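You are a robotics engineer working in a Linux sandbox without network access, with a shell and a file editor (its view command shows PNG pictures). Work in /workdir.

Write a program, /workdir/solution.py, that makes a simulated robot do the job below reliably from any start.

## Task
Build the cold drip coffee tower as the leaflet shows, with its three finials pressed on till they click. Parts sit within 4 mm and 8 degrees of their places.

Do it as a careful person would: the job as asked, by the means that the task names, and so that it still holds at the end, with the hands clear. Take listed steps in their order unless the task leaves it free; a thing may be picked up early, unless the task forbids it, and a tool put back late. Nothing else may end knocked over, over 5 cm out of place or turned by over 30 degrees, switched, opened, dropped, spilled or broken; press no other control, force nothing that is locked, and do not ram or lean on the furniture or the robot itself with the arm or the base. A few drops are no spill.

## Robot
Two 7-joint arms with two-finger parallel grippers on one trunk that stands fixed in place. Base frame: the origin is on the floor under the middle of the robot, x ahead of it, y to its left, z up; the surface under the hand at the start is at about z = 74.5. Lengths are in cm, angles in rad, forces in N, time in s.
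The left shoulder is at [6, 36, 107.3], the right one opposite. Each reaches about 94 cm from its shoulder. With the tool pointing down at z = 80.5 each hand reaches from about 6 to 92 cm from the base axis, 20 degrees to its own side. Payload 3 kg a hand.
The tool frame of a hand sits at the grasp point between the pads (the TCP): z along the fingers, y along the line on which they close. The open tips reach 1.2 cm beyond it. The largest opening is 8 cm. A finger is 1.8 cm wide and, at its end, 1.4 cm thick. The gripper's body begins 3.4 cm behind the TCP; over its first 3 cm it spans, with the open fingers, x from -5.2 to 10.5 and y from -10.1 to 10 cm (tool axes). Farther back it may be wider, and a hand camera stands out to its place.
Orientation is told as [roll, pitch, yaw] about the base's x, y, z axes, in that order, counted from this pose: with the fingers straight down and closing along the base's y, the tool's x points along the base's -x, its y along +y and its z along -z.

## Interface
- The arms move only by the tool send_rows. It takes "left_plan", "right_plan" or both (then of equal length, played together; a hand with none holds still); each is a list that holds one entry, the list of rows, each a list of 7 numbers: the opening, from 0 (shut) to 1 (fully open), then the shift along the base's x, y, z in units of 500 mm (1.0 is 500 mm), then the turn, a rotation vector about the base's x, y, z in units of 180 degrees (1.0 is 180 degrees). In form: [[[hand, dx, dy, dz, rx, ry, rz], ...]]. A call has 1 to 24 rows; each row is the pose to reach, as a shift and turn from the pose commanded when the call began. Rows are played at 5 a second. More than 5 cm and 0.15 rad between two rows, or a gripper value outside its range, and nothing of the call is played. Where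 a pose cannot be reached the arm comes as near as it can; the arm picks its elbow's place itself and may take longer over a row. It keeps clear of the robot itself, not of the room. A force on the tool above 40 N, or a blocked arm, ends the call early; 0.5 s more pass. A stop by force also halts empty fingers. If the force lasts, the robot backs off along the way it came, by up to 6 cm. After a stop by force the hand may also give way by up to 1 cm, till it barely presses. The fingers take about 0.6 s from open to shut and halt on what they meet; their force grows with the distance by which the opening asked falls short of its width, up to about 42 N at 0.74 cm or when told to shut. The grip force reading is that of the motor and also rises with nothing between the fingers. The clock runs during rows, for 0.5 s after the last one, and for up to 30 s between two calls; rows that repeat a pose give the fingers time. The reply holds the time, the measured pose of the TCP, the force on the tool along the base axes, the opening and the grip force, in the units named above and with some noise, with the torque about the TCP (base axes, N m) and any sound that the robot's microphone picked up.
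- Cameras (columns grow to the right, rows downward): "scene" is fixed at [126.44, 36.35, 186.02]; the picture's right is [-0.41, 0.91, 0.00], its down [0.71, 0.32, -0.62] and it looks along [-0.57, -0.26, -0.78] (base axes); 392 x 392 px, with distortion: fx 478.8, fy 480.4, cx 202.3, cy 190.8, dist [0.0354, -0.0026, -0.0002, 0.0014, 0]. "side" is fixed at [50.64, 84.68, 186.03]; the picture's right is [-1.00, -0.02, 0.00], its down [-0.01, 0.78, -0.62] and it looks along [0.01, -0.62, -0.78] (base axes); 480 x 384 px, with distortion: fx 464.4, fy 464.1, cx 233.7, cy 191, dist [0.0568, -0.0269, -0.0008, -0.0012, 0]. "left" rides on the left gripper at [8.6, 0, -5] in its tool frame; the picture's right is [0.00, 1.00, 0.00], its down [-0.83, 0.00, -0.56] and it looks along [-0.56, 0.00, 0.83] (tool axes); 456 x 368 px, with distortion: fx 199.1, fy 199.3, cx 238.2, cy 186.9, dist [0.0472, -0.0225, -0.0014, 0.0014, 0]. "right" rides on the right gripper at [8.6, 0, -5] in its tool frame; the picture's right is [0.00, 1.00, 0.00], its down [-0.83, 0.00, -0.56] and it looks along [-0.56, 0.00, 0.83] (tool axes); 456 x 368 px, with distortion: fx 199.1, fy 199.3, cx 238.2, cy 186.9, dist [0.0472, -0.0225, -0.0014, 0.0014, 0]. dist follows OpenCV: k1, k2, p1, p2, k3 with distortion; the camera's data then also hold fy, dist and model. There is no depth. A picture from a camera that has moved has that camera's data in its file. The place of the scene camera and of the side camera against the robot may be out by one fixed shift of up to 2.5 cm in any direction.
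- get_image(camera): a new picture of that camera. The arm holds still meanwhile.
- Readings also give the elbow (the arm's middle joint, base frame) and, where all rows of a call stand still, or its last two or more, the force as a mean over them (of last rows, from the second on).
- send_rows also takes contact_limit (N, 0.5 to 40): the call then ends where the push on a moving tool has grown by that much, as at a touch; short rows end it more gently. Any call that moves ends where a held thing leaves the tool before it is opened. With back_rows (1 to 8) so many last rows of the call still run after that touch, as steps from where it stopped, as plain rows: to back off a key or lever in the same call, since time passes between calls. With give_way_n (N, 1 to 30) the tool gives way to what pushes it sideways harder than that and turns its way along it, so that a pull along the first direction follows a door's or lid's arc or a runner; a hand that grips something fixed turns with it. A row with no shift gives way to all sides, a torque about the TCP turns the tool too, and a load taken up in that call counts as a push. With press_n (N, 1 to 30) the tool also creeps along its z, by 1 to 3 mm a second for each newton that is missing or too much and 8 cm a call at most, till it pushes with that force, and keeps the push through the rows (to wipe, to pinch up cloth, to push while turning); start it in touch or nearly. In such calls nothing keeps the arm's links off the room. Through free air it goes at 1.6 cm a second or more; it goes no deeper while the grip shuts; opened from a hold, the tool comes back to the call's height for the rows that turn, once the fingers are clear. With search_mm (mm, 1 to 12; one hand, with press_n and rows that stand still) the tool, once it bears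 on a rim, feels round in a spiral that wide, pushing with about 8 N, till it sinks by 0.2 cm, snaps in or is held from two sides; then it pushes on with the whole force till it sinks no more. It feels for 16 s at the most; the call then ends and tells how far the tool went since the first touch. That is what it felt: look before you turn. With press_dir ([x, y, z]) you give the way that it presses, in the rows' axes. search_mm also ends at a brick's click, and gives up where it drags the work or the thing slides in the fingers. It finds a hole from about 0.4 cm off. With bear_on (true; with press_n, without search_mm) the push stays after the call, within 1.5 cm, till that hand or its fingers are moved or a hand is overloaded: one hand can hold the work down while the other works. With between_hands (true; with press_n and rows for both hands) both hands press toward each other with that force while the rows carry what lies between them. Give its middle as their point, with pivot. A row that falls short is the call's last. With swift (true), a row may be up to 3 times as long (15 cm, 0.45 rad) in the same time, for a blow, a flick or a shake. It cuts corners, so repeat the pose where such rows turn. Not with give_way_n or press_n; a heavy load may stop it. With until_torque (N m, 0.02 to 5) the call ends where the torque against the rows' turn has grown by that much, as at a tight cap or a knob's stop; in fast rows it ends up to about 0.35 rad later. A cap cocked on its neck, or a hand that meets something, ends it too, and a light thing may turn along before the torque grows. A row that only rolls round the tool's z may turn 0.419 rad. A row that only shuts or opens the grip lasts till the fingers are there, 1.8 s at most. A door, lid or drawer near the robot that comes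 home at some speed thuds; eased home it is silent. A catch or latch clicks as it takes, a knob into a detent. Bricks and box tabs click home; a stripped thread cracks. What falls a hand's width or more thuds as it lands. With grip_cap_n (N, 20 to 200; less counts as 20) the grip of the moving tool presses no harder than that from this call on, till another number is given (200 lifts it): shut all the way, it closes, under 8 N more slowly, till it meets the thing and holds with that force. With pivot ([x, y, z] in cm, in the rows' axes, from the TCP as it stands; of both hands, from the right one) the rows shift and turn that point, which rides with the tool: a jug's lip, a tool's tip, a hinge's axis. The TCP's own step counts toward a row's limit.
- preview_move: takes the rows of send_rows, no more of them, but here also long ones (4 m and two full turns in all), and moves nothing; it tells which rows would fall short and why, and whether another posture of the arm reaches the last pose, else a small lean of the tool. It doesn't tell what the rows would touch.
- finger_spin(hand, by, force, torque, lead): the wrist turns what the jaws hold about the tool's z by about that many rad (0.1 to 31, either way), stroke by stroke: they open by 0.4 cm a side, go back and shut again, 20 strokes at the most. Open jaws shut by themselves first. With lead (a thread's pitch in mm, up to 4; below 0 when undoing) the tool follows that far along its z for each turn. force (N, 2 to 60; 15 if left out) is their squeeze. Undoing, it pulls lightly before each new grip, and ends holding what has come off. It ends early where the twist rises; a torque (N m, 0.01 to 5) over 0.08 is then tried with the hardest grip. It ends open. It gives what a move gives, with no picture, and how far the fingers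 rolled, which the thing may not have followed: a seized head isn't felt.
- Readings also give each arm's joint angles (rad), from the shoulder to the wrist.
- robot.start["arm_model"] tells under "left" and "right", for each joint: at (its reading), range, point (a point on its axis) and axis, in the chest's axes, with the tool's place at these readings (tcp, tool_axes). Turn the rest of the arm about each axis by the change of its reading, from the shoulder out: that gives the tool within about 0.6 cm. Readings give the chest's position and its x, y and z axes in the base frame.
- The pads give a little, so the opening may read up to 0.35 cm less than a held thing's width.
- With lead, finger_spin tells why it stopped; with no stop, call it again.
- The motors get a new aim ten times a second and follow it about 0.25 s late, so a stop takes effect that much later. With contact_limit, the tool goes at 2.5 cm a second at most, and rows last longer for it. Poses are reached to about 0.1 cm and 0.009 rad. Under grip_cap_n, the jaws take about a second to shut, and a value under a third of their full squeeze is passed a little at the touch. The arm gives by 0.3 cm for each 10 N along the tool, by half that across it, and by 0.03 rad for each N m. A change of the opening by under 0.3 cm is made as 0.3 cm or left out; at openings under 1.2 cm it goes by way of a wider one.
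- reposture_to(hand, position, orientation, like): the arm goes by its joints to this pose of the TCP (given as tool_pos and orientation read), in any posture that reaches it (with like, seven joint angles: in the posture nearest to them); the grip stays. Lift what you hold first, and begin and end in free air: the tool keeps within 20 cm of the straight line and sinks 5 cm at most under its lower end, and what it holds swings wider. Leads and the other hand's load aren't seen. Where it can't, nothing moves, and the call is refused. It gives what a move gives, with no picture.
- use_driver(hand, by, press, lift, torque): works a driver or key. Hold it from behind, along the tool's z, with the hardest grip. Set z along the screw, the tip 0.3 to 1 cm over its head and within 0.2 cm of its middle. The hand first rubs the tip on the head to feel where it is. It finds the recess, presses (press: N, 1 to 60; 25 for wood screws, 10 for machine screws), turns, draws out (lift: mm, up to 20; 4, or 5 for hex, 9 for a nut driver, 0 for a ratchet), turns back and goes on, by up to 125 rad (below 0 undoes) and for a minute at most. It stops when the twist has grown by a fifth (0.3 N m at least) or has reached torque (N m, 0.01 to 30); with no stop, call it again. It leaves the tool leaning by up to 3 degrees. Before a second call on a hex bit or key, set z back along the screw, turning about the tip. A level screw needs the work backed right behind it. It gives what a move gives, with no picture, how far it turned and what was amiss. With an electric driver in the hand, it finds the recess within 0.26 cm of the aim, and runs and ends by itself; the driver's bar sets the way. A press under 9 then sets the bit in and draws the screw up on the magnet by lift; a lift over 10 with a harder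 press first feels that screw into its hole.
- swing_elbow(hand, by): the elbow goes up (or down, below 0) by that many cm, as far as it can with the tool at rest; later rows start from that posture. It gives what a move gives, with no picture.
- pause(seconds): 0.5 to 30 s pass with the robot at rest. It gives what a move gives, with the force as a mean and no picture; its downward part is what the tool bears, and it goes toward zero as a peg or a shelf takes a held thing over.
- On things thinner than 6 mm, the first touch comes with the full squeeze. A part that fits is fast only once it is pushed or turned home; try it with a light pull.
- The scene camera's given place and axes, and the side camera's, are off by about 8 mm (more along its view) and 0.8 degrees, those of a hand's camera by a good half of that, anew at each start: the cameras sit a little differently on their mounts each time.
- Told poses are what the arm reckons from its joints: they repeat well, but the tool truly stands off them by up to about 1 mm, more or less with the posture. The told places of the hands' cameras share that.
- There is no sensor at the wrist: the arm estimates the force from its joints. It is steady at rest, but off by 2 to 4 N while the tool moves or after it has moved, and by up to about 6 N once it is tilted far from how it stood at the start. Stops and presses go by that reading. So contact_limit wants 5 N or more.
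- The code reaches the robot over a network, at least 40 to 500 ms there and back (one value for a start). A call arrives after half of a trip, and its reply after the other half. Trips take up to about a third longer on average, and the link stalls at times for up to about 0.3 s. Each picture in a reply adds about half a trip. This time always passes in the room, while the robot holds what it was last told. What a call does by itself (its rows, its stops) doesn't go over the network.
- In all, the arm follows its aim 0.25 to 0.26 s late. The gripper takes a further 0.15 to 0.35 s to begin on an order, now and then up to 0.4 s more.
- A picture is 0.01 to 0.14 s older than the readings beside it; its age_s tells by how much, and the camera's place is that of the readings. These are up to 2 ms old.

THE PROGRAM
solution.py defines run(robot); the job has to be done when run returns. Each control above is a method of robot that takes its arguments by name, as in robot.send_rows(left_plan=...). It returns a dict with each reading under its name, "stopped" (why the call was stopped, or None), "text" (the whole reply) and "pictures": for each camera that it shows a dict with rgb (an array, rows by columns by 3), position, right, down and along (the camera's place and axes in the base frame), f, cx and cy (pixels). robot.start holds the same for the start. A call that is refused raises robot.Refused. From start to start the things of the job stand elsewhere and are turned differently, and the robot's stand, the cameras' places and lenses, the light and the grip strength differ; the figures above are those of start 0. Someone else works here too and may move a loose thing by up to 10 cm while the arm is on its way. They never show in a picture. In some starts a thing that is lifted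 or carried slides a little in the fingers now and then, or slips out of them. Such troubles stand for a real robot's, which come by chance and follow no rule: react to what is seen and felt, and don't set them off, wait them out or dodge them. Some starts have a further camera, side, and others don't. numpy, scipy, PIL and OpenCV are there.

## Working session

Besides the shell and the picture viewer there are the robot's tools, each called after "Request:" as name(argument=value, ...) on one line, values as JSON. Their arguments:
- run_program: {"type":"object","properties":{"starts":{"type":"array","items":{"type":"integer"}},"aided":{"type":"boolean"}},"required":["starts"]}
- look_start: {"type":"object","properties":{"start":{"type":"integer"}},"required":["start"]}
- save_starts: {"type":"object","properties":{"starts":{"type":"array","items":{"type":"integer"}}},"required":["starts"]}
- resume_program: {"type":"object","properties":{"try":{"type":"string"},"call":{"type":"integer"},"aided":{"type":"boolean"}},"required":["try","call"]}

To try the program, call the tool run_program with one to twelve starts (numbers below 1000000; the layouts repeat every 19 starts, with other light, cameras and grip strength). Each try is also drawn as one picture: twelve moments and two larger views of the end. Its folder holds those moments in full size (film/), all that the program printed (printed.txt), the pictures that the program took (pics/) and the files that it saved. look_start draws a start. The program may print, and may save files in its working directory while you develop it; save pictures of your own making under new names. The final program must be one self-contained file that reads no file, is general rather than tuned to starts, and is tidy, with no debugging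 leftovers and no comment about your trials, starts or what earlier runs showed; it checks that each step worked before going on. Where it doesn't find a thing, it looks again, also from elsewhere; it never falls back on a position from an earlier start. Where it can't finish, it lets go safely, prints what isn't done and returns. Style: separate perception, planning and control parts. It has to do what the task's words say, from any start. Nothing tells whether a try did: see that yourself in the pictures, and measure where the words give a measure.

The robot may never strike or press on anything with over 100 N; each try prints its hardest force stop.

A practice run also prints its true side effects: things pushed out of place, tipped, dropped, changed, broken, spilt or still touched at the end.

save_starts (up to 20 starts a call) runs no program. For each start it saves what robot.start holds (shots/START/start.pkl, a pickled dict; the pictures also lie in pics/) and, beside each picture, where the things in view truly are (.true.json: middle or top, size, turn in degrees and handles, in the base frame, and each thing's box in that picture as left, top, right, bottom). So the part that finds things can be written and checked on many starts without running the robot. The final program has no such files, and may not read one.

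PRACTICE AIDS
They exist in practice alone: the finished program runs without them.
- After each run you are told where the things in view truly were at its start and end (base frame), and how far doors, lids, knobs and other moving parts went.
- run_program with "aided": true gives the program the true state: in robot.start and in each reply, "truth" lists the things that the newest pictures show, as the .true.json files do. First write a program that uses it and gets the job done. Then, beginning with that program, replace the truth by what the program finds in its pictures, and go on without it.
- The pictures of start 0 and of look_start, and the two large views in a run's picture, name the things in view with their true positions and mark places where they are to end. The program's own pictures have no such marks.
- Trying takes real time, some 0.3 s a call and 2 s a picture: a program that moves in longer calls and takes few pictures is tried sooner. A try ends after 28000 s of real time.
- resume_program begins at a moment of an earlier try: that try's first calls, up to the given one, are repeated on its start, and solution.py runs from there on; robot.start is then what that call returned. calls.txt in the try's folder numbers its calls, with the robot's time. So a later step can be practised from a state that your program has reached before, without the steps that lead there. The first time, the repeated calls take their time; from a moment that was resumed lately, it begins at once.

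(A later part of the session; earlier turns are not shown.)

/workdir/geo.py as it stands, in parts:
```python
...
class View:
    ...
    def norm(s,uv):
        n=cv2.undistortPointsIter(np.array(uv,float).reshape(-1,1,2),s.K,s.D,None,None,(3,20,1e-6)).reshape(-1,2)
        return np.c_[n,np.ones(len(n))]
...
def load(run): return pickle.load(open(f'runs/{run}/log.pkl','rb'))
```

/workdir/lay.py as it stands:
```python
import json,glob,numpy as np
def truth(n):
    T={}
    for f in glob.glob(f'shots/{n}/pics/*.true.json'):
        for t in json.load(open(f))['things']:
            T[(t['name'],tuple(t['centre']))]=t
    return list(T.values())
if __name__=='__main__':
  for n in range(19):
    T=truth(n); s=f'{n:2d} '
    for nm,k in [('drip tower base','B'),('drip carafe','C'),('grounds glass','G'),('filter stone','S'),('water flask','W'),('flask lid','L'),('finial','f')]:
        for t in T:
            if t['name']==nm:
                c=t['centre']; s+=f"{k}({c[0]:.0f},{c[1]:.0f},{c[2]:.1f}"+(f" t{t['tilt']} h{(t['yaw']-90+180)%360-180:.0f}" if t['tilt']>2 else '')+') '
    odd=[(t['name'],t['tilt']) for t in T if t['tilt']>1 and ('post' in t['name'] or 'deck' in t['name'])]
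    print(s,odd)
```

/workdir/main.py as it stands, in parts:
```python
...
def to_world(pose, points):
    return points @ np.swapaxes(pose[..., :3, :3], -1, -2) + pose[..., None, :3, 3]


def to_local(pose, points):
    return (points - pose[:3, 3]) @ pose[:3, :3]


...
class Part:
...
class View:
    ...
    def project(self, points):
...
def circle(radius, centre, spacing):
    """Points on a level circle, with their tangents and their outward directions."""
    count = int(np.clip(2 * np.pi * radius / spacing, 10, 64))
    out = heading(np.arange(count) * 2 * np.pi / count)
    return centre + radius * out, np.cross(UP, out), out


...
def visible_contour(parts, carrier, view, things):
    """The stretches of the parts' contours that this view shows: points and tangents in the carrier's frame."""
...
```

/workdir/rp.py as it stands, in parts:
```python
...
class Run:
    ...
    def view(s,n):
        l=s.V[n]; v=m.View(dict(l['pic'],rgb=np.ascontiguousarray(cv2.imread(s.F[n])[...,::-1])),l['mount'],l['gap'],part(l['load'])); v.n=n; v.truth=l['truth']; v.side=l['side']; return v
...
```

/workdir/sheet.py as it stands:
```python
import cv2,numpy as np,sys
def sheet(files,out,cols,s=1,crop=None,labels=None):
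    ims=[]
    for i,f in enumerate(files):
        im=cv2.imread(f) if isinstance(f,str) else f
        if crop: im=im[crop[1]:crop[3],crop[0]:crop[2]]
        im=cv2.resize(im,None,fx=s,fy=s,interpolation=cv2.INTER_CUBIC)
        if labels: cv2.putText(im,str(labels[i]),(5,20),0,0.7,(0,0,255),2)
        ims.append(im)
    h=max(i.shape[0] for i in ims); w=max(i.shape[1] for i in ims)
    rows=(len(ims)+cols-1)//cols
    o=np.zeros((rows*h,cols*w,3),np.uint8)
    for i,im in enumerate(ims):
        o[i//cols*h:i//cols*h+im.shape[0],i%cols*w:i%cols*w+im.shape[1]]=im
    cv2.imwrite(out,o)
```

Request:
run_program(starts=[57,60,45,50,51,54,55,49,58,59,61,62], aided=true)

```text
start 57: the program ran to its end; ended at 1059 s after 713 calls; force stops 0; side effects: none; picture: runs/028_start57/film.png
truly, at the start (base frame, cm): drip tower base middle [44.1, 3.4, 76.3], turned 85.0 degrees; drip carafe middle [51.9, 23.2, 79.3], turned -86.0 degrees; short tower post middle [62.9, 30.4, 81.8], turned -86.0 degrees; long tower post middle [63.0, -14.3, 82.4], turned -96.0 degrees; short tower post middle [63.2, 25.9, 81.8], turned -86.0 degrees; long tower post middle [62.5, -18.8, 82.4], turned -96.0 degrees; short tower post middle [63.5, 21.4, 81.8], turned -86.0 degrees; long tower post middle [62.0, -23.2, 82.4], turned -96.0 degrees; tower deck middle [46.0, 36.5, 77.1], turned -86.0 degrees; tower deck middle [44.8, -28.6, 77.1], turned -96.0 degrees; grounds glass middle [74.6, 38.3, 77.3], turned 104.0 degrees; filter stone middle [36.3, 23.6, 78.6], turned 28.0 degrees; water flask middle [65.1, -33.0, 80.4], turned 3.0 degrees; flask lid middle [54.3, -15.8, 77.0], turned -96.0 degrees; finial middle [46.0, -10.5, 76.5], turned -60.0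 degrees; finial middle [41.7, -16.2, 76.5], turned -90.0 degrees
truly, at the end (base frame, cm): drip tower base middle [44.1, 3.4, 76.3], turned 85.0 degrees; drip carafe middle [44.1, 3.3, 80.5], turned -125.0 degrees; short tower post middle [46.7, -2.2, 83.0], turned -111.0 degrees; long tower post middle [46.7, -2.2, 94.9], turned -95.0 degrees; short tower post middle [37.9, 4.0, 83.0], turned -46.0 degrees; long tower post middle [37.9, 3.9, 94.9], turned -81.0 degrees; short tower post middle [47.6, 8.5, 83.0], turned -124.0 degrees; long tower post middle [47.6, 8.5, 95.0], turned -102.0 degrees; tower deck middle [44.1, 3.5, 100.6], turned -155.0 degrees; tower deck middle [44.0, 3.4, 87.6], turned 84.0 degrees; grounds glass middle [44.1, 3.4, 89.8], turned 169.0 degrees; filter stone middle [44.0, 3.4, 92.0], turned 24.0 degrees; water flask middle [44.0, 3.5, 102.9], turned 1.0 degrees; flask lid middle [43.9, 3.6, 109.5], turned -94.0 degrees; finial middle [37.9, 4.0, 102.1], turned -60.0 degrees; finial middle [47.6, 8.5, 102.1], turned -90.0 degrees
The tower is built.

start 60: the program ran to its end; ended at 1292 s after 759 calls; force stops 0; side effects: none; picture: runs/028_start60/film.png
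truly, at the start (base frame, cm): drip tower base middle [58.9, -1.2, 76.3], turned -77.0 degrees; drip carafe middle [60.8, 13.9, 79.0], turned 69.0 degrees; short tower post middle [68.0, 27.0, 81.8], turned -90.0 degrees; long tower post middle [68.2, -17.7, 82.4], turned -89.0 degrees; short tower post middle [68.0, 22.5, 81.8], turned -90.0 degrees; long tower post middle [68.3, -22.2, 82.4], turned -89.0 degrees; short tower post middle [68.0, 18.0, 81.8], turned -90.0 degrees; long tower post middle [68.4, -26.7, 82.4], turned -89.0 degrees; tower deck middle [51.5, 34.2, 77.1], turned -90.0 degrees; tower deck middle [52.1, -34.3, 77.1], turned -89.0 degrees; grounds glass middle [75.2, 41.9, 77.7], turned 98.0 degrees; filter stone middle [47.2, 22.9, 79.1], turned -178.0 degrees; water flask middle [82.3, -38.0, 77.5], turned 92.0 degrees; flask lid middle [59.7, -20.4, 77.0], turned -89.0 degrees; finial middle [52.9, -13.5, 75.5], turned -168.0 degrees; finial middle [48.1, -23.2, 76.5], turned -116.0 degrees
truly, at the end (base frame, cm): drip tower base middle [58.9, -1.2, 76.3], turned -77.0 degrees; drip carafe middle [59.0, -1.1, 80.5], turned 54.0 degrees; short tower post middle [57.2, -7.1, 83.0], turned -133.0 degrees; long tower post middle [57.2, -7.1, 94.9], turned -94.0 degrees; short tower post middle [65.0, 0.3, 83.0], turned -142.0 degrees; long tower post middle [65.0, 0.3, 94.9], turned -89.0 degrees; short tower post middle [54.7, 3.3, 83.0], turned -97.0 degrees; long tower post middle [54.8, 3.3, 94.9], turned -96.0 degrees; tower deck middle [59.0, -1.2, 100.6], turned -77.0 degrees; tower deck middle [59.0, -1.2, 87.6], turned -77.0 degrees; grounds glass middle [59.0, -1.2, 89.8], turned 100.0 degrees; filter stone middle [58.9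, -1.2, 92.0], turned -178.0 degrees; water flask middle [59.0, -1.3, 102.9], turned 53.0 degrees; flask lid middle [59.0, -1.2, 109.5], turned -88.0 degrees; finial middle [57.2, -7.1, 102.1], turned -103.0 degrees; finial middle [54.8, 3.3, 102.1], turned -115.0 degrees
The tower is built.

start 45: the program ran to its end; ended at 1313 s after 848 calls; force stops 0; side effects: none; picture: runs/028_start45/film.png
truly, at the start (base frame, cm): drip tower base middle [46.5, 10.6, 76.3], turned -98.0 degrees; drip carafe middle [42.3, 27.3, 79.3], turned 42.0 degrees; short tower post middle [56.5, 35.7, 81.8], turned -99.0 degrees; long tower post middle [58.0, -8.0, 82.4], turned -90.0 degrees; short tower post middle [55.8, 31.3, 81.8], turned -99.0 degrees; long tower post middle [58.0, -12.5, 82.4], turned -90.0 degrees; short tower post middle [55.1, 26.9, 81.8], turned -99.0 degrees; long tower post middle [58.0, -17.0, 82.4], turned -90.0 degrees; tower deck middle [41.4, 45.5, 77.1], turned -99.0 degrees; tower deck middle [41.5, -24.2, 77.1], turned -90.0 degrees; grounds glass middle [56.8, 59.2, 77.3], turned -12.0 degrees; filter stone middle [35.2, 32.7, 79.1], turned -99.0 degrees; water flask middle [63.0, -32.2, 80.4], turned 72.0 degrees; flask lid middle [50.3, -7.4, 77.0], turned -116.0 degrees; finial middle [43.5, -10.1, 76.5], turned 145.0 degrees; finial middle [36.1, -13.6, 76.5], turned 130.0 degrees
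truly, at the end (base frame, cm): drip tower base middle [46.5, 10.6, 76.3], turned -98.0 degrees; drip carafe middle [46.4, 10.6, 80.5], turned 36.0 degrees; short tower post middle [52.7, 9.8, 83.0], turned -59.0 degrees; long tower post middle [52.7, 9.8, 94.9], turned -96.0 degrees; short tower post middle [44.1, 16.4, 83.0], turned -93.0 degrees; long tower post middle [42.7, 5.8, 94.9], turned -96.0 degrees; short tower post middle [42.7, 5.7, 83.0], turned -131.0 degrees; long tower post middle [44.1, 16.4, 94.9], turned -44.0 degrees; tower deck middle [46.5, 10.7, 100.6], turned -98.0 degrees; tower deck middle [46.5, 10.6, 87.6], turned -97.0 degrees; grounds glass middle [46.6, 10.6, 89.8], turned -22.0 degrees; filter stone middle [46.6, 10.7, 92.0], turned -99.0 degrees; water flask middle [46.6, 10.8, 102.9], turned -172.0 degrees; flask lid middle [46.6, 10.8, 109.5], turned -118.0 degrees; finial middle [42.7, 5.8, 102.1], turned 146.0 degrees; finial middle [44.1, 16.4, 102.1], turned 131.0 degrees
Trying again: the tower is not where it was
The tower is built.

start 50: the program ran to its end; ended at 1217 s after 716 calls; force stops 0; side effects: none; picture: runs/028_start50/film.png
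truly, at the start (base frame, cm): drip tower base middle [42.3, -4.4, 76.3], turned -179.0 degrees; drip carafe middle [50.7, 16.3, 79.3], turned 58.0 degrees; short tower post middle [57.2, 22.3, 81.8], turned -91.0 degrees; long tower post middle [57.8, -22.3, 82.4], turned -85.0 degrees; short tower post middle [57.1, 17.8, 81.8], turned -91.0 degrees; long tower post middle [58.2, -26.8, 82.4], turned -85.0 degrees; short tower post middle [57.0, 13.3, 81.8], turned -91.0 degrees; long tower post middle [58.6, -31.2, 82.4], turned -85.0 degrees; tower deck middle [40.8, 29.8, 77.1], turned -91.0 degrees; tower deck middle [42.9, -40.0, 77.1], turned -85.0 degrees; grounds glass middle [60.4, 36.7, 79.9], turned -47.0 degrees; filter stone middle [40.4, 16.8, 79.1], turned 32.0 degrees; water flask middle [60.2, -49.3, 80.4], turned -103.0 degrees; flask lid middle [49.6, -25.6, 77.0], turned -85.0 degrees; finial middle [30.7, -23.5, 75.5], turned 101.0 degrees; finial middle [39.8, -28.5, 76.5], turned -85.0 degrees
truly, at the end (base frame, cm): drip tower base middle [42.2, -4.5, 76.3], turned -179.0 degrees; drip carafe middle [42.3, -4.5, 80.5], turned -102.0 degrees; short tower post middle [42.4, -10.7, 83.1], turned -124.0 degrees; long tower post middle [36.8, -1.5, 94.9], turned -87.0 degrees; short tower post middle [36.8, -1.5, 83.0], turned -58.0 degrees; long tower post middle [42.3, -10.7, 95.0], turned -88.0 degrees; short tower post middle [47.6, -1.3, 83.0], turned -158.0 degrees; long tower post middle [47.6, -1.4, 94.9], turned -87.0 degrees; tower deck middle [42.3, -4.5, 100.6], turned 61.0 degrees; tower deck middle [42.3, -4.5, 87.6], turned -59.0 degrees; grounds glass middle [42.4, -4.5, 89.8], turned -51.0 degrees; filter stone middle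 [42.3, -4.5, 92.0], turned 32.0 degrees; water flask middle [42.3, -4.4, 102.9], turned -97.0 degrees; flask lid middle [42.3, -4.4, 109.5], turned -79.0 degrees; finial middle [42.3, -10.7, 102.1], turned 21.0 degrees; finial middle [47.6, -1.4, 102.1], turned -88.0 degrees
The tower is built.

start 51: the program ran to its end; ended at 1197 s after 790 calls; force stops 0; side effects: none; picture: runs/028_start51/film.png
truly, at the start (base frame, cm): drip tower base middle [60.7, 8.8, 76.3], turned -103.0 degrees; drip carafe middle [67.1, 24.8, 79.3], turned -110.0 degrees; short tower post middle [75.4, 36.9, 81.8], turned -81.0 degrees; long tower post middle [73.0, -8.0, 82.4], turned -90.0 degrees; short tower post middle [76.1, 32.4, 81.8], turned -81.0 degrees; long tower post middle [73.0, -12.5, 82.4], turned -90.0 degrees; short tower post middle [76.8, 28.0, 81.8], turned -81.0 degrees; long tower post middle [73.0, -17.0, 82.4], turned -90.0 degrees; tower deck middle [58.0, 41.3, 77.1], turned -81.0 degrees; tower deck middle [56.5, -24.2, 77.1], turned -90.0 degrees; grounds glass middle [85.3, 46.5, 77.3], turned -80.0 degrees; filter stone middle [56.2, 27.2, 79.1], turned -81.0 degrees; water flask middle [75.3, -34.3, 80.4], turned -114.0 degrees; flask lid middle [64.5, -10.5, 77.0], turned -90.0 degrees; finial middle [57.0, -8.0, 76.5], turned -90.0 degrees; finial middle [54.5, -12.5, 76.5], turned -90.0 degrees
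truly, at the end (base frame, cm): drip tower base middle [60.7, 8.8, 76.3], turned -103.0 degrees; drip carafe middle [60.7, 8.8, 80.5], turned -132.0 degrees; short tower post middle [66.7, 7.4, 83.0], turned -57.0 degrees; long tower post middle [56.5, 4.2, 95.0], turned -93.0 degrees; short tower post middle [56.5, 4.2, 83.0], turned -134.0 degrees; long tower post middle [66.8, 7.3, 94.9], turned -116.0 degrees; short tower post middle [58.9, 14.7, 83.0], turned -91.0 degrees; long tower post middle [59.0, 14.7, 95.0], turned -51.0 degrees; tower deck middle [60.8, 8.8, 100.6], turned -103.0 degrees; tower deck middle [60.8, 8.8, 87.6], turned -103.0 degrees; grounds glass middle [60.7, 8.9, 89.8], turned 40.0 degrees; filter stone middle [60.8, 8.9, 92.0], turned -87.0 degrees; water flask middle [60.9, 8.8, 102.9], turned -107.0 degrees; flask lid middle [60.9, 8.8, 109.5], turned -87.0 degrees; finial middle [56.5, 4.3, 102.1], turned -90.0 degrees; finial middle [66.8, 7.3, 102.1], turned -164.0 degrees
Trying again: the finial slipped out of the right hand
The tower is built.

start 54: the program ran to its end; ended at 1289 s after 749 calls; force stops 0; side effects: none; picture: runs/028_start54/film.png
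truly, at the start (base frame, cm): drip tower base middle [57.2, 10.9, 76.3], turned -155.0 degrees; drip carafe middle [63.0, 30.7, 79.3], turned -135.0 degrees; short tower post middle [70.4, 37.7, 81.8], turned -88.0 degrees; long tower post middle [72.7, -8.5, 82.4], turned -91.0 degrees; short tower post middle [70.6, 33.2, 81.8], turned -88.0 degrees; long tower post middle [72.6, -13.0, 82.4], turned -91.0 degrees; short tower post middle [70.7, 28.7, 81.8], turned -88.0 degrees; long tower post middle [72.6, -17.5, 82.4], turned -91.0 degrees; tower deck middle [53.7, 44.3, 77.1], turned -88.0 degrees; tower deck middle [55.9, -24.4, 77.1], turned -91.0 degrees; grounds glass middle [77.1, 47.1, 77.8], turned -18.0 degrees; filter stone middle [46.9, 28.8, 79.1], turned 117.0 degrees; water flask middle [69.5, -34.5, 80.4], turned -115.0 degrees; flask lid middle [65.6, -11.0, 77.0], turned -173.0 degrees; finial middle [56.7, -8.2, 76.5], turned -91.0 degrees; finial middle [55.0, -12.3, 76.5], turned 84.0 degrees
truly, at the end (base frame, cm): drip tower base middle [57.2, 10.9, 76.3], turned -155.0 degrees; drip carafe middle [57.3, 10.9, 80.5], turned -170.0 degrees; short tower post middle [51.0, 11.4, 83.0], turned -81.0 degrees; long tower post middle [59.9, 5.4, 94.9], turned -94.0 degrees; short tower post middle [60.7, 16.0, 83.0], turned -97.0 degrees; long tower post middle [51.0, 11.5, 95.0], turned -96.0 degrees; short tower post middle [59.9, 5.3, 83.0], turned -99.0 degrees; long tower post middle [60.8, 16.1, 94.9], turned -100.0 degrees; tower deck middle [57.2, 11.0, 100.6], turned -155.0 degrees; tower deck middle [57.2, 10.9, 87.6], turned 85.0 degrees; grounds glass middle [57.3, 11.0, 89.8], turned 44.0 degrees; filter stone middle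 [57.3, 11.0, 92.0], turned 116.0 degrees; water flask middle [57.2, 11.0, 102.9], turned -113.0 degrees; flask lid middle [57.3, 11.0, 109.5], turned -169.0 degrees; finial middle [59.9, 5.4, 102.1], turned -91.0 degrees; finial middle [51.0, 11.5, 102.1], turned 87.0 degrees
Trying again: the lid has been moved
The tower is built.

start 55: the program ran to its end; ended at 566 s after 348 calls; force stops 0; side effects: dt deck2 is still touched; picture: runs/028_start55/film.png
truly, at the start (base frame, cm): drip tower base middle [57.5, 4.5, 76.3], turned -126.0 degrees; drip carafe middle [63.7, 23.3, 79.3], turned -58.0 degrees; short tower post middle [73.6, 32.6, 81.8], turned -90.0 degrees; long tower post middle [73.0, -13.0, 82.4], turned -90.0 degrees; short tower post middle [73.6, 28.1, 81.8], turned -90.0 degrees; long tower post middle [73.0, -17.5, 82.4], turned -90.0 degrees; short tower post middle [73.5, 23.6, 81.8], turned -90.0 degrees; long tower post middle [73.0, -22.0, 82.4], turned -90.0 degrees; tower deck middle [57.1, 39.9, 77.1], turned -90.0 degrees; tower deck middle [56.5, -29.2, 77.1], turned -90.0 degrees; grounds glass middle [82.2, 49.2, 77.3], turned 119.0 degrees; filter stone middle [51.8, 24.4, 79.1], turned 92.0 degrees; water flask middle [76.7, -36.9, 80.4], turned 159.0 degrees; flask lid middle [64.5, -15.5, 77.0], turned -90.0 degrees; finial middle [58.2, -18.1, 76.5], turned -40.0 degrees; finial middle [52.9, -10.9, 76.5], turned 119.0 degrees
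truly, at the end (base frame, cm): drip tower base middle [57.5, 4.6, 76.3], turned -125.0 degrees; drip carafe middle [57.5, 4.6, 80.5], turned -52.0 degrees; short tower post middle [51.9, 2.0, 83.0], turned -62.0 degrees; long tower post middle [73.0, -13.0, 82.4], turned -90.0 degrees; short tower post middle [62.6, 1.2, 83.0], turned -41.0 degrees; long tower post middle [73.0, -17.5, 82.4], turned -90.0 degrees; short tower post middle [58.0, 10.9, 83.0], turned -107.0 degrees; long tower post middle [73.0, -22.0, 82.4], turned -90.0 degrees; tower deck middle [57.1, 39.9, 77.1], turned -90.0 degrees; tower deck middle [32.9, -52.3, 112.0], turned -123.0 degrees; grounds glass middle [82.2, 49.2, 77.3], turned 119.0 degrees; filter stone middle [51.8, 24.4, 79.1], turned 92.0 degrees; water flask middle [76.7, -36.9, 80.4], turned 159.0 degrees; flask lid middle [64.5, -15.5, 77.0], turned -90.0 degrees; finial middle [58.2, -18.1, 76.5], turned -40.0 degrees; finial middle [52.9, -10.9, 76.5], turned 119.0 degrees
Trying again: the deck does not go in
Trying again: no place was found to put down the deck
Trying again: no place was found to put down the deck
Trying again: no place was found to put down the deck
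Trying again: no place was found to put down the deck
Trying again: no place was found to put down the deck
Trying again: no place was found to put down the deck
Trying again: no place was found to put down the deck
Trying again: no place was found to put down the deck
Trying again: no place was found to put down the deck
Trying again: no place was found to put down the deck
Trying again: no place was found to put down the deck
Trying again: no place was found to put down the deck
Trying again: no place was found to put down the deck
Trying again: no place was found to put down the deck
Trying again: no place was found to put down the deck
Trying again: no place was found to put down the deck
Trying again: no place was found to put down the deck
Giving up: the tries for the deck are used up
Trying again: no place was found to put down the deck
Trying again: no place was found to put down the deck
Trying again: no place was found to put down the deck
Not done: deck, grounds glass, filter stone, long post, deck, finial, flask, lid.

start 49: the program ran to its end; ended at 1160 s after 781 calls; force stops 0; side effects: none; picture: runs/028_start49/film.png
truly, at the start (base frame, cm): drip tower base middle [54.4, 5.8, 76.3], turned -26.0 degrees; drip carafe middle [59.6, 24.3, 79.3], turned -136.0 degrees; short tower post middle [65.9, 32.5, 81.8], turned -89.0 degrees; long tower post middle [69.7, -13.1, 82.4], turned -91.0 degrees; short tower post middle [66.0, 28.0, 81.8], turned -89.0 degrees; long tower post middle [69.6, -17.6, 82.4], turned -91.0 degrees; short tower post middle [66.1, 23.5, 81.8], turned -89.0 degrees; long tower post middle [69.5, -22.1, 82.4], turned -91.0 degrees; tower deck middle [49.2, 39.3, 77.1], turned -89.0 degrees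; tower deck middle [52.8, -29.0, 77.1], turned -91.0 degrees; grounds glass middle [68.2, 47.4, 79.9], turned -125.0 degrees; filter stone middle [46.7, 27.1, 79.1], turned 89.0 degrees; water flask middle [71.4, -40.7, 80.4], turned 97.0 degrees; flask lid middle [61.1, -15.4, 77.0], turned -91.0 degrees; finial middle [39.3, -15.5, 75.5], turned 94.0 degrees; finial middle [54.4, -15.2, 76.5], turned -157.0 degrees
truly, at the end (base frame, cm): drip tower base middle [54.4, 5.8, 76.3], turned -26.0 degrees; drip carafe middle [54.4, 5.7, 80.5], turned -159.0 degrees; short tower post middle [48.2, 5.3, 83.0], turned -66.0 degrees; long tower post middle [58.0, 0.6, 94.9], turned -88.0 degrees; short tower post middle [57.1, 11.3, 83.0], turned -88.0 degrees; long tower post middle [48.2, 5.3, 94.9], turned -93.0 degrees; short tower post middle [57.9, 0.6, 83.0], turned -91.0 degrees; long tower post middle [57.1, 11.4, 95.0], turned -92.0 degrees; tower deck middle [54.4, 5.8, 100.6], turned -145.0 degrees; tower deck middle [54.4, 5.8, 87.6], turned -146.0 degrees; grounds glass middle [54.5, 5.8, 89.8], turned -127.0 degrees; filter stone middle [54.5, 5.9, 92.0], turned 90.0 degrees; water flask middle [54.4, 5.9, 102.9], turned 94.0 degrees; flask lid middle [54.4, 6.0, 109.5], turned -91.0 degrees; finial middle [58.0, 0.6, 102.1], turned 138.0 degrees; finial middle [57.1, 11.4, 102.1], turned -161.0 degrees
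Trying again: the carafe does not sit in its place
Trying again: the carafe is not where it was
The tower is built.

start 58: the program ran to its end; ended at 1318 s after 735 calls; force stops 0; side effects: none; picture: runs/028_start58/film.png
truly, at the start (base frame, cm): drip tower base middle [54.8, 3.6, 76.3], turned -102.0 degrees; drip carafe middle [61.8, 18.6, 79.0], turned 179.0 degrees; short tower post middle [69.6, 31.5, 81.8], turned -89.0 degrees; long tower post middle [67.2, -12.4, 82.4], turned -85.0 degrees; short tower post middle [69.6, 27.0, 81.8], turned -89.0 degrees; long tower post middle [67.6, -16.9, 82.4], turned -85.0 degrees; short tower post middle [69.6, 22.5, 81.8], turned -89.0 degrees; long tower post middle [68.1, -21.4, 82.4], turned -85.0 degrees; tower deck middle [53.0, 38.6, 77.1], turned -89.0 degrees; tower deck middle [52.3, -30.1, 77.1], turned -85.0 degrees; grounds glass middle [69.5, 56.1, 77.3], turned -173.0 degrees; filter stone middle [46.8, 18.2, 78.7], turned -141.0 degrees; water flask middle [73.7, -34.6, 80.4], turned 88.0 degrees; flask lid middle [59.0, -15.7, 77.0], turned -85.0 degrees; finial middle [46.3, -12.1, 76.5], turned 38.0 degrees; finial middle [44.6, -19.5, 76.5], turned -107.0 degrees
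truly, at the end (base frame, cm): drip tower base middle [54.8, 3.5, 76.3], turned -101.0 degrees; drip carafe middle [54.8, 3.6, 80.5], turned -170.0 degrees; short tower post middle [50.7, -1.1, 83.0], turned -174.0 degrees; long tower post middle [50.7, -1.1, 94.9], turned -92.0 degrees; short tower post middle [60.9, 2.3, 83.0], turned -19.0 degrees; long tower post middle [60.9, 2.4, 94.9], turned -99.0 degrees; short tower post middle [52.7, 9.4, 83.0], turned -91.0 degrees; long tower post middle [52.7, 9.4, 94.9], turned -37.0 degrees; tower deck middle [54.8, 3.5, 100.6], turned -101.0 degrees; tower deck middle [54.8, 3.5, 87.6], turned -101.0 degrees; grounds glass middle [54.8, 3.6, 89.8], turned 149.0 degrees; filter stone middle [54.8, 3.6, 92.0], turned -138.0 degrees; water flask middle [54.8, 3.6, 102.9], turned 87.0 degrees; flask lid middle [54.8, 3.6, 109.5], turned -87.0 degrees; finial middle [52.7, 9.4, 102.1], turned 39.0 degrees; finial middle [60.9, 2.4, 102.1], turned -108.0 degrees
Trying again: the finial slipped out of the right hand
The tower is built.

start 59: the program ran to its end; ended at 1086 s after 714 calls; force stops 0; side effects: none; picture: runs/028_start59/film.png
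truly, at the start (base frame, cm): drip tower base middle [58.6, 0.5, 76.3], turned 79.0 degrees; drip carafe middle [64.7, 18.5, 79.3], turned 161.0 degrees; short tower post middle [74.2, 27.6, 81.8], turned -91.0 degrees; long tower post middle [73.0, -18.0, 82.4], turned -90.0 degrees; short tower post middle [74.1, 23.1, 81.8], turned -91.0 degrees; long tower post middle [73.0, -22.5, 82.4], turned -90.0 degrees; short tower post middle [74.0, 18.6, 81.8], turned -91.0 degrees; long tower post middle [73.0, -27.0, 82.4], turned -90.0 degrees; tower deck middle [57.9, 35.1, 77.1], turned -91.0 degrees; tower deck middle [56.5, -34.2, 77.1], turned -90.0 degrees; grounds glass middle [82.7, 31.0, 77.3], turned -130.0 degrees; filter stone middle [49.3, 23.0, 79.1], turned -15.0 degrees; water flask middle [75.6, -43.4, 80.4], turned 113.0 degrees; flask lid middle [66.3, -19.9, 77.0], turned -153.0 degrees; finial middle [58.1, -22.4, 76.5], turned -4.0 degrees; finial middle [59.8, -14.3, 75.5], turned -92.0 degrees
truly, at the end (base frame, cm): drip tower base middle [58.6, 0.5, 76.3], turned 79.0 degrees; drip carafe middle [58.7, 0.5, 80.5], turned 149.0 degrees; short tower post middle [60.6, -5.4, 83.0], turned -95.0 degrees; long tower post middle [60.6, -5.4, 94.9], turned -88.0 degrees; short tower post middle [52.5, 1.7, 83.0], turned -36.0 degrees; long tower post middle [52.6, 1.7, 94.9], turned -91.0 degrees; short tower post middle [62.7, 5.2, 83.0], turned -134.0 degrees; long tower post middle [62.7, 5.2, 94.9], turned -94.0 degrees; tower deck middle [58.7, 0.6, 100.6], turned -162.0 degrees; tower deck middle [58.7, 0.5, 87.6], turned -41.0 degrees; grounds glass middle [58.7, 0.5, 89.8], turned -105.0 degrees; filter stone middle [58.7, 0.4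, 92.0], turned -15.0 degrees; water flask middle [58.7, 0.7, 102.9], turned 121.0 degrees; flask lid middle [58.6, 0.6, 109.5], turned -153.0 degrees; finial middle [52.6, 1.7, 102.1], turned -4.0 degrees; finial middle [60.6, -5.4, 102.1], turned -92.0 degrees
The tower is built.

start 61: the program ran to its end; ended at 1016 s after 697 calls; force stops 0; side effects: none; picture: runs/028_start61/film.png
truly, at the start (base frame, cm): drip tower base middle [57.9, 5.7, 76.3], turned 63.0 degrees; drip carafe middle [62.7, 25.9, 79.3], turned -112.0 degrees; short tower post middle [71.2, 32.4, 81.8], turned -89.0 degrees; long tower post middle [72.1, -13.3, 82.4], turned -89.0 degrees; short tower post middle [71.3, 27.9, 81.8], turned -89.0 degrees; long tower post middle [72.2, -17.8, 82.4], turned -89.0 degrees; short tower post middle [71.4, 23.4, 81.8], turned -89.0 degrees; long tower post middle [72.3, -22.3, 82.4], turned -89.0 degrees; tower deck middle [54.6, 39.2, 77.1], turned -89.0 degrees; tower deck middle [56.0, -29.9, 77.1], turned -89.0 degrees; grounds glass middle [69.5, 43.3, 80.1], turned -89.0 degrees; filter stone middle [50.9, 25.4, 79.1], turned -89.0 degrees; water flask middle [77.5, -29.6, 80.4], turned 100.0 degrees; flask lid middle [64.0, -12.2, 77.0], turned -132.0 degrees; finial middle [57.9, -19.1, 76.5], turned 99.0 degrees; finial middle [56.4, -15.3, 76.5], turned -3.0 degrees
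truly, at the end (base frame, cm): drip tower base middle [58.0, 5.7, 76.3], turned 64.0 degrees; drip carafe middle [58.0, 5.7, 80.5], turned -132.0 degrees; short tower post middle [63.1, 9.2, 83.0], turned -170.0 degrees; long tower post middle [58.3, -0.5, 94.9], turned -86.0 degrees; short tower post middle [58.4, -0.5, 83.0], turned -80.0 degrees; long tower post middle [52.5, 8.4, 94.9], turned -83.0 degrees; short tower post middle [52.4, 8.4, 83.0], turned -81.0 degrees; long tower post middle [63.1, 9.2, 94.9], turned -122.0 degrees; tower deck middle [58.0, 5.7, 87.6], turned -56.0 degrees; tower deck middle [58.0, 5.7, 100.6], turned -56.0 degrees; grounds glass middle [58.1, 5.7, 89.8], turned -93.0 degrees; filter stone middle [58.2, 5.7, 92.0], turned -90.0 degrees; water flask middle [58.0, 5.8, 102.9], turned 97.0 degrees; flask lid middle [58.0, 5.9, 109.5], turned -127.0 degrees; finial middle [63.1, 9.2, 102.1], turned 84.0 degrees; finial middle [52.5, 8.4, 102.1], turned -4.0 degrees
The tower is built.

start 62: the program ran to its end; ended at 1429 s after 762 calls; force stops 0; side effects: none; picture: runs/028_start62/film.png
truly, at the start (base frame, cm): drip tower base middle [50.7, 9.9, 76.3], turned 75.0 degrees; drip carafe middle [48.9, 30.9, 79.3], turned -90.0 degrees; short tower post middle [63.0, 37.0, 81.8], turned -92.0 degrees; long tower post middle [64.1, -8.8, 82.4], turned -93.0 degrees; short tower post middle [63.0, 32.5, 81.8], turned -90.0 degrees; long tower post middle [63.8, -13.3, 82.4], turned -93.0 degrees; short tower post middle [63.0, 28.0, 81.8], turned -90.0 degrees; long tower post middle [63.6, -17.8, 82.4], turned -93.0 degrees; tower deck middle [46.5, 44.2, 77.1], turned -90.0 degrees;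 tower deck middle [46.7, -24.1, 77.1], turned -93.0 degrees; grounds glass middle [77.2, 43.9, 77.3], turned 34.0 degrees; filter stone middle [67.5, 54.2, 78.6], turned 61.0 degrees; water flask middle [59.0, -34.7, 80.4], turned -167.0 degrees; flask lid middle [55.5, -10.9, 77.0], turned -93.0 degrees; finial middle [42.8, -7.7, 76.5], turned 127.0 degrees; finial middle [57.0, -3.6, 75.5], turned 164.0 degrees
truly, at the end (base frame, cm): drip tower base middle [50.7, 9.9, 76.3], turned 75.0 degrees; drip carafe middle [50.8, 9.9, 80.5], turned -97.0 degrees; short tower post middle [44.7, 11.5, 83.0], turned -82.0 degrees; long tower post middle [52.4, 4.0, 94.9], turned -94.0 degrees; short tower post middle [55.1, 14.3, 83.0], turned -100.0 degrees; long tower post middle [44.7, 11.5, 94.9], turned -93.0 degrees; short tower post middle [52.4, 3.9, 83.0], turned -97.0 degrees; long tower post middle [55.1, 14.2, 94.9], turned -95.0 degrees; tower deck middle [50.8, 9.9, 100.6], turned -165.0 degrees; tower deck middle [50.8, 9.9, 87.6], turned 75.0 degrees; grounds glass middle [50.8, 9.9, 89.8], turned 82.0 degrees; filter stone middle [50.7, 9.9, 92.0], turned 62.0 degrees; water flask middle [50.7, 9.9, 102.9], turned -163.0 degrees; flask lid middle [50.6, 10.0, 109.5], turned -91.0 degrees; finial middle [44.7, 11.5, 102.1], turned 127.0 degrees; finial middle [55.1, 14.3, 102.1], turned -39.0 degrees
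The tower is built.
```

```bash
cd /workdir && cat lg.sh; grep -n "PICK deck" runs/028_start55/dev.txt; awk '/PICK deck/{f=1} f' runs/028_start55/dev.txt | cut -c1-260 | head -70
```

```text
#!/bin/bash
# usage: lg.sh dir [grep pattern]
grep -v "as much as was asked" runs/$1/dev.txt | grep -v "send_rows  \['stops so far[^']*'\]" | sed 's/; the commanded pose is now the measured one//; s/stopped in row//' | grep -E "${2:-.}" | cut -c1-${3:-170}
61:337s c239 p71 PICK deck right c3.1 seat lean 0 slant 0
337s c239 p71 PICK deck right c3.1 seat lean 0 slant 0
340s c241 p72   confirm [ 56.46 -29.18  77.06] err[-0.04  0.02 -0.04] t0.0/0 s0.81 dyaw-0.1
343s c243 p72   gap 5.76 q [-0.23  0.42  0.25  2.28 -0.23  0.46 -0.31]
359s c253 p75   load [ 0.19 -0.19 -0.26] [-1.12 -0.41 -0.36] s0.36
359s c253 p75   tower True 0.72 ['[58.16 10.71 82.95] err[ 0.06  0.01 -0.05] t0.0/0 s0.57']
361s c255 p76   load [-0.01  0.01  0.02] [-0.78 -0.84 -0.06] s0.29
361s c255 p76   tower True 0.69 ['[58.16 10.71 82.94] err[-0.04  0.01 -0.16] t0.0/1 s0.57']
362s c256 p76   over [57.59  4.61 90.62] err[-0.21 -0.09  0.82] t0.4/1 s0.29 dyaw3.4 lean 2
365s c257 p76     send_rows stopped in row 10 (right hand): the force on the tool changed by as much as was asked; the [] [57.4, -0.12, 89.28] [-0.9, -1.1, 0.2] 5.74
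365s c257 p76   left 1.61
382s c258 p76     send_rows  ['the right tool went since the first touch: [-0.12, -0.04, -0.01]'] [57.33, -0.1, 89.27] [-0.4, -0.8, 5.7] 5.74
383s c259 p76   over [57.53  4.59 89.15] err[-0.27 -0.11 -0.65] t1.1/1 s0.29 dyaw3.6 lean 1
384s c260 p76     send_rows stopped in row 3 (right hand): the force on the tool changed by as much as was asked; the  [] [57.29, -0.16, 89.27] [-1.3, -0.6, -0.3] 5.74
384s c260 p76   left 1.60
398s c261 p76     send_rows stopped in row 5 (right hand): it sank and bears again, or is held from two sides; the com ['the right tool went since the first touch: [-0.02, -0.46, -1.24]'] [57.25, -0.59, 88.05] [-0.2, -0.6, 0.3] 5.74
399s c262 p76   over [57.5   4.16 88.65] err[-0.3  -0.54 -1.15] t7.1/1 s0.29 dyaw4.2 lean 5
400s c263 p76     send_rows stopped in row 4 (right hand): the force on the tool changed by as much as was asked; the  [] [57.34, -0.59, 88.13] [-0.9, -0.3, -0.2] 5.74
400s c263 p76   left 0.46
416s c273 p79   load [ 0.01 -0.07 -0.3 ] [-1.08  0.17  0.86] s0.35
416s c273 p79   tower True 0.67 ['[58.   10.79 82.9 ] err[-0.   -0.01 -0.1 ] t0.0/0 s0.57']
418s c275 p80   load [-0.1   0.1   0.06] [-0.47  0.1   1.19] s0.31
418s c275 p80   tower True 0.69 ['[57.98 10.79 82.93] err[-0.02 -0.01 -0.07] t0.0/0 s0.57']
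419s c276 p80   over [57.5   4.65 90.36] err[-0.2  -0.15  0.26] t0.0/5 s0.31 dyaw3.2 lean 4
422s c277 p80     send_rows stopped in row 13 (right hand): the force on the tool changed by as much as was asked; the [] [57.45, -0.07, 88.12] [-1.4, -0.6, -0.2] 5.74
422s c277 p80   left 0.56
439s c278 p80     send_rows  ['the right tool went since the first touch: [-0.05, 0.1, 0.01]'] [57.36, 0.05, 88.12] [-0.7, -2.3, 6.5] 5.74
440s c279 p80   over [57.47  4.75 87.99] err[-0.23 -0.05 -2.11] t0.0/5 s0.31 dyaw3.3 lean 4
442s c280 p80     send_rows stopped in row 4 (right hand): the force on the tool changed by as much as was asked; the  [] [57.3, -0.0, 88.1] [-1.1, -0.6, -0.9] 5.74
442s c280 p80   left 0.54
459s c281 p80     send_rows  ['the right tool went since the first touch: [0.03, 0.03, 0.0]'] [57.4, 0.04, 88.11] [-2.0, -1.5, 7.0] 5.74
460s c282 p80   over [57.42  4.74 87.99] err[-0.28 -0.06 -2.11] t0.0/5 s0.31 dyaw3.5 lean 4
461s c283 p80     send_rows stopped in row 3 (right hand): the force on the tool changed by as much as was asked; the  [] [57.37, 0.0, 88.12] [-1.3, -0.5, -0.5] 5.74
461s c283 p80   left 0.56
476s c293 p83   load [-0.04  0.07  0.05] [-0.72 -1.79  1.48] s0.46
476s c293 p83   tower True 0.65 ['[57.95 10.78 82.93] err[-0.05 -0.02 -0.07] t0.0/0 s0.57']
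478s c295 p84   load [-0.02 -0.    0.01] [-0.57  0.15  0.05] s0.47
478s c295 p84   tower True 0.64 ['[57.96 10.78 82.91] err[-0.04 -0.02 -0.09] t0.0/0 s0.57']
480s c296 p84   over [57.52  4.66 90.42] err[0.02 0.16 0.12] t0.0/4 s0.47 dyaw-0.8 lean 6
483s c297 p84     send_rows stopped in row 15 (right hand): the force on the tool changed by as much as was asked; the [] [57.51, -0.18, 88.09] [-0.9, -0.7, 0.6] 5.74
483s c297 p84   left 0.37
500s c298 p84     send_rows  ['the right tool went since the first touch: [0.09, 0.01, 0.0]'] [57.65, -0.14, 88.1] [-0.7, -0.5, 6.2] 5.74
501s c299 p84   over [57.65  4.59 87.85] err[ 0.15  0.09 -2.45] t0.0/4 s0.47 dyaw-0.7 lean 5
503s c300 p84     send_rows stopped in row 3 (right hand): the force on the tool changed by as much as was asked; the  [] [57.59, -0.19, 88.08] [-0.7, -1.0, -0.8] 5.74
503s c300 p84   left 0.36
520s c301 p84     send_rows  ['the right tool went since the first touch: [0.0, -0.04, -0.01]'] [57.63, -0.29, 88.08] [-1.1, -1.4, 7.1] 5.74
521s c302 p84   over [57.66  4.49 87.83] err[ 0.16 -0.01 -2.47] t0.0/4 s0.47 dyaw-0.8 lean 5
522s c303 p84     send_rows stopped in row 4 (right hand): the force on the tool changed by as much as was asked; the  [] [57.63, -0.32, 88.08] [-0.8, 0.2, -1.2] 5.74
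522s c303 p84   left 0.36
524s c304 p84 MISHAP the deck does not go in
525s c306 p85   load [0.04 0.03 0.04] [-2.51  0.06 -0.19] s0.70
525s c306 p85 PUTBACK False
525s c306 p85 MISHAP no place was found to put down the deck
527s c308 p86   load [-0.01 -0.   -0.  ] [-0.21 -0.05 -0.02] s0.71
527s c308 p86 PUTBACK False
539s c312 p86 MISHAP no place was found to put down the deck
540s c314 p87   load [-0.01  0.01  0.02] [-0.   -0.16  0.15] s0.74
540s c314 p87 PUTBACK False
540s c314 p87 MISHAP no place was found to put down the deck
542s c316 p88   load [-0.  0.  0.] [-0.01 -0.03  0.03] s0.74
542s c316 p88 PUTBACK False
542s c316 p88 MISHAP no place was found to put down the deck
543s c318 p89   load [ 0. -0. -0.] [ 0.05  0.1  -0.03] s0.75
543s c318 p89 PUTBACK False
543s c318 p89 MISHAP no place was found to put down the deck
545s c320 p90   load [ 0. -0. -0.] [0.   0.02 0.01] s0.74
545s c320 p90 PUTBACK False
545s c320 p90 MISHAP no place was found to put down the deck
546s c322 p91   load [-0.  0.  0.] [-0.04 -0.08  0.01] s0.74
546s c322 p91 PUTBACK False
546s c322 p91 MISHAP no place was found to put down the deck
```

```bash
cd /workdir && grep -B12 -A8 "MISHAP the carafe does not" runs/028_start49/dev.txt | cut -c1-220; echo; grep -B6 -A8 "MISHAP the tower" runs/028_start45/dev.txt | cut -c1-220
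```

```text
140s c99 p30 inspect carafe 3 [59.72 24.32 79.44] err[0.12 0.02 0.14] t0.0/0 s0.50 moved 0.1
146s c103 p31   confirm [59.73 24.32 79.44] err[0.13 0.02 0.14] t0.0/0 s0.50
146s c103 p31 PICK carafe left c3.9 seat lean 15 slant 15
151s c106 p32   confirm [59.73 24.32 79.43] err[0.13 0.02 0.13] t0.0/0 s0.50
155s c108 p32   gap 5.97 q [-0.04  0.37  0.26  2.27 -0.73  0.47  1.64]
163s c117 p35   load [-0.26  0.03  0.8 ] [-0.16 -1.5   0.03] s0.38
163s c117 p35   tower True 0.58 ['[54.56  5.79 76.44] err[ 0.16 -0.01  0.14] t0.0/0 s0.64 dyaw0.1']
165s c119 p36   load [0. 0. 0.] [ 0.  0. -0.] s0.39
165s c119 p36   tower True 0.56 ['[54.57  5.79 76.45] err[ 0.17 -0.01  0.15] t0.0/0 s0.64 dyaw0.0']
167s c120 p36   over [54.57  5.82 81.8 ] err[ 0.67  0.32 -0.6 ] t0.0/0 s0.39 lean 14
170s c121 p36     send_rows stopped in row 10 (left hand): the force on the tool changed by as much as was asked; the  [] [54.07, 5.59, 82.15] [0.0, -0.8, -0.1] 5.94
170s c121 p36   left -0.25
177s c127 p38 MISHAP the carafe does not sit in its place
177s c127 p38 BLOCKER carafe None
185s c131 p39   elbow [-0.4   0.62  0.96  2.11 -0.72  0.79 -1.09] [-0.01  0.42  0.54  2.14 -0.34  0.66 -1.33] [-0.03  0.    0.07]
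189s c137 p41 inspect carafe 3 NONE 
189s c137 p41 MISHAP the carafe is not where it was
207s c151 p45 search_near carafe ['[54.23  5.73 80.68] err[ 0.33 -0.27 -0.12] t6.9/8 s0.39']
216s c153 p45 BLOCKER carafe None
226s c162 p48 inspect carafe 3 [54.12  5.9  80.97] err[ 0.22 -0.1   0.17] t6.8/8 s0.39 moved 0.4
231s c165 p49   confirm [54.08  5.97 81.  ] err[ 0.18 -0.03  0.2 ] t7.5/8 s0.39

1141s c749 p213   confirm [ 71.27 -35.93  77.41] err[-0.13 -0.13 -0.09] t90.0/90 s0.58
1141s c749 p213 PICK flask right c5.7 seat lean 15 slant 75
1145s c751 p214   confirm [ 71.27 -35.93  77.43] err[-0.13 -0.13 -0.07] t90.0/90 s0.58
1149s c753 p214   gap 5.92 q [-0.33  0.96  0.4   1.3  -0.24  1.19 -2.65]
1163s c758 p215   load [0. 0. 0.] [ 0. -0.  0.] s0.68
1163s c758 p215   tower False 0.31 ['[ 46.59  10.87 100.68] err[0.09 0.17 0.08] t0.0/0 s0.69 dyaw0.3']
1163s c758 p215 MISHAP the tower is not where it was
1164s c760 p216   load [0. 0. 0.] [ 0. -0.  0.] s0.68
1164s c760 p216 PUTBACK False
1178s c765 p217   load [0. 0. 0.] [ 0. -0.  0.] s0.60
1181s c767 p218   load [0. 0. 0.] [ 0. -0.  0.] s0.53
1183s c768 p218   over [ 48.   -42.01  78.63] err[-0.1  -0.01 -0.07] t89.7/89 s0.53 lean 16
1185s c769 p218     send_rows stopped in row 9 (right hand): the force on the tool changed by as much as was asked; the  [] [52.49, -41.99, 77.72] [1.4, -0.3, 0.2] 5.86
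1185s c769 p218   left -0.10
1188s c771 p218 PUTBY flask [ 48.06 -42.03  77.4 ] [ 1.  0. -0.]
```

```bash
cd /workdir && cat rp.py; cat t56.py; sed -n 1,60p t28.py; grep -h "  load" runs/028_start55/dev.txt | head -0; for d in runs/027_* runs/028_*; do awk -v d=$d '/PICK/{k=$5} /  load/{ if(k=="deck") printf "%s ", $NF} /SEATED deck/{printf "| "} END{print d}' $d/dev.txt; done
```

```text
from dev import *
import glob,functools
class Run:
    def __init__(s,d):
        s.d='runs/'+d; s.L=pickle.load(open(s.d+'/log.pkl','rb')); s.V=[l for l in s.L if l['ev']=='view']; s.E=[l for l in s.L if l['ev'] not in('view','play')]
        s.F=sorted([f for f in glob.glob(s.d+'/pics/*.png') if not os.path.basename(f).startswith('000')],key=lambda f:int(os.path.basename(f).split('_')[0]))
        assert len(s.F)>=len(s.V),(len(s.F),len(s.V))
    def view(s,n):
        l=s.V[n]; v=m.View(dict(l['pic'],rgb=np.ascontiguousarray(cv2.imread(s.F[n])[...,::-1])),l['mount'],l['gap'],part(l['load'])); v.n=n; v.truth=l['truth']; v.side=l['side']; return v
    def views(s,e): return [s.view(n) for n in e['views']]
    def bench(s,e):
        B=m.Bench(e['height'],e['outline']); B.mats=[m.Prism(*x) for x in e['mats']]; B.parts=[part(p) for p in e['parts']]
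        B.fixtures=[part(x) if isinstance(x[0],str) else m.Prism(*x) for x in e['fix']]; B.bare=s.E[0]['bare']; return B
    def tower(s,e,B):
        T=m.Tower(B.parts[e['seats'][0]])
        for seat,i in zip(T.seats,e['seats']): seat.part=None if i is None else B.parts[i]
        return T
    def events(s,ev,kind=None):
        return [e for e in s.E if e['ev']==ev and (kind is None or (e['load'] if ev=='load' else e['parts'][e['part']])[0]==kind)]
def part(p): return p and m.Part(getattr(m,p[0]),p[1].copy(),p[2])
from rp import *
import sys
for d in sys.argv[1:]:
    R=Run(d)
    for e in R.events('load'):
        if e['load'][0]=='DECK': continue
        l=part(e['load']); V=R.views(e); B=R.bench(e); r=m.fit_load(l,V,B.things())
        s=r.pose[:3,3]-l.pose[:3,3]
        if np.linalg.norm(s)>.05:
            h=m.Part(r.kind,V[-1].tool@r.pose); T=V[-1].truth; t=min(T,key=lambda t:np.linalg.norm(h.centre-t['centre'])) if T else None
            print(d,e['views'],e['load'][0],s,'%.2f'%r.score,'tilt %.0f'%np.degrees(m.angle_between(h.axis,m.UP)),t and (t['tilt'],h.centre-t['centre']),flush=True)
from rp import *
import sys
R=Run(sys.argv[1]); c=np.array(eval(sys.argv[2])); r=float(sys.argv[3]); ims=[]
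for n in eval(sys.argv[4]):
    v=R.view(n); k=m.Kind('x',m.FINIAL.solids); k.reach=r; p=m.Part(k,m.make_pose(c-k.middle))
    im=crop(v,[],size=300,focus=p,pad=1.); cv2.putText(im,str(n),(3,15),0,.5,(0,255,0)); ims.append(im)
print(cv2.imwrite('v/a.png',np.vstack([np.hstack(ims[i:i+5]+[ims[0]*0]*(5-len(ims[i:i+5]))) for i in range(0,len(ims),5)])))
s0.43 s0.46 | s0.72 s0.71 | runs/027_start30
s0.48 s0.50 | s0.75 s0.76 | runs/027_start39
s0.70 s0.71 | s0.59 s0.63 | runs/027_start40
s0.72 s0.69 | s0.62 s0.64 | runs/027_start42
s0.73 s0.73 | s0.72 s0.72 | runs/027_start43
s0.55 s0.59 | s0.73 s0.72 | runs/027_start44
s0.63 s0.64 | s0.48 s0.51 | runs/027_start46
s0.58 s0.58 | s0.46 s0.45 | runs/027_start47
s0.73 s0.72 | s0.69 s0.71 | runs/027_start48
s0.60 s0.63 | s0.47 s0.51 | runs/027_start52
s0.67 s0.65 | s0.61 s0.63 | runs/027_start53
s0.68 s0.70 | s0.71 s0.73 | runs/027_start56
s0.59 s0.61 | s0.63 s0.66 | runs/028_start45
s0.70 s0.68 | s0.48 s0.52 | runs/028_start49
s0.64 s0.64 | s0.57 s0.60 | runs/028_start50
s0.63 s0.65 | s0.43 s0.45 | runs/028_start51
s0.67 s0.67 | s0.70 s0.70 | runs/028_start54
s0.36 s0.29 s0.35 s0.31 s0.46 s0.47 s0.70 s0.71 s0.74 s0.74 s0.75 s0.74 s0.74 s0.74 s0.75 s0.74 s0.74 s0.74 s0.74 s0.74 s0.75 s0.75 s0.74 s0.75 s0.74 s0.75 runs/028_start55
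s0.67 s0.69 | s0.72 s0.72 | runs/028_start57
s0.71 s0.71 | s0.47 s0.50 | runs/028_start58
s0.65 s0.69 | s0.66 s0.67 | runs/028_start59
s0.60 s0.58 | s0.70 s0.71 | runs/028_start60
s0.64 s0.65 | s0.59 s0.59 | runs/028_start61
s0.53 s0.54 | s0.64 s0.67 | runs/028_start62
```

```bash
cd /workdir && export OMP_NUM_THREADS=1; sed -n 1,80p dev.py | grep -n "def " ; cat > t60.py <<'EOF'
from rp import *
import sys
R=Run(sys.argv[1]); ims=[]
for n in eval(sys.argv[2]):
    v=R.view(n); im=cv2.resize(v.rgb[...,::-1],None,fx=1.5,fy=1.5,interpolation=cv2.INTER_CUBIC)
    if v.load:
        p,_=m.visible_contour([v.load],v.tool,v,[]); px=v.project(m.to_world(v.tool,p))
        for q in px: cv2.circle(im,tuple(((q+.5)*1.5).astype(int)),1,(0,255,0),-1)
        h=m.Part(v.load.kind,v.tool@v.load.pose); T=[t for t in v.truth if t['name']=='tower deck']
        t=min(T,key=lambda t:np.linalg.norm(h.centre-t['centre'])) if T else None
        print(n,h.centre,t and (t['centre'],t['tilt'],t['yaw'],m.to_local(v.tool,np.array(t['centre']))),v.load.centre,v.gap)
    cv2.putText(im,str(n),(3,15),0,.5,(0,255,0)); ims.append(im)
cv2.imwrite('v/a.png',np.vstack([np.hstack(ims[i:i+2]) for i in range(0,len(ims),2)]))
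EOF
python t60.py 028_start55 "[72,74,75,79,83,85]"
```

```text
5:def survey(n,tags=('survey',)):
13:def tpart(t):
17:def tparts(T): return [tpart(t) for t in (T['things'] if isinstance(T,dict) else T) if t['name'] in KINDS]
18:def crop(view,parts,things=(),size=220,focus=None,pad=1.25):
27:def facing(V,p,n):
33:def paint(c): return np.clip(c.astype('f')@PAL/(255 if c.dtype==np.uint8 else 1),0,255).astype('u1')
34:def report(B,P):
43:def dbg(C):
72 [60.18 18.35 97.79] ([60.1, 18.2, 97.2], 0, -128.0, array([0.06, 4.73, 0.86])) [0.   4.89 0.28] 5.74
74 [57.58  4.42 92.41] ([57.5, 4.3, 91.9], 0, -128.0, array([0.07, 4.76, 0.79])) [0.   4.89 0.28] 5.74
75 [57.66  4.6  90.61] ([57.8, 4.7, 89.8], 1, -129.0, array([0.05, 4.81, 0.83])) [0.19 4.69 0.02] 5.74
79 [57.49  4.68 90.34] ([57.7, 4.8, 90.1], 5, -128.0, array([ 0.  ,  4.76, -0.03])) [ 0.2   4.61 -0.25] 5.74
83 [57.54  4.57 90.37] ([57.5, 4.5, 90.3], 4, -124.0, array([ 0.1 ,  4.72, -0.06])) [ 0.07  4.78 -0.14] 5.74
85 [57.59  4.46 92.13] ([57.6, 4.4, 92.2], 3, -125.0, array([ 0.08,  4.72, -0.16])) [ 0.09  4.79 -0.09] 5.74
```

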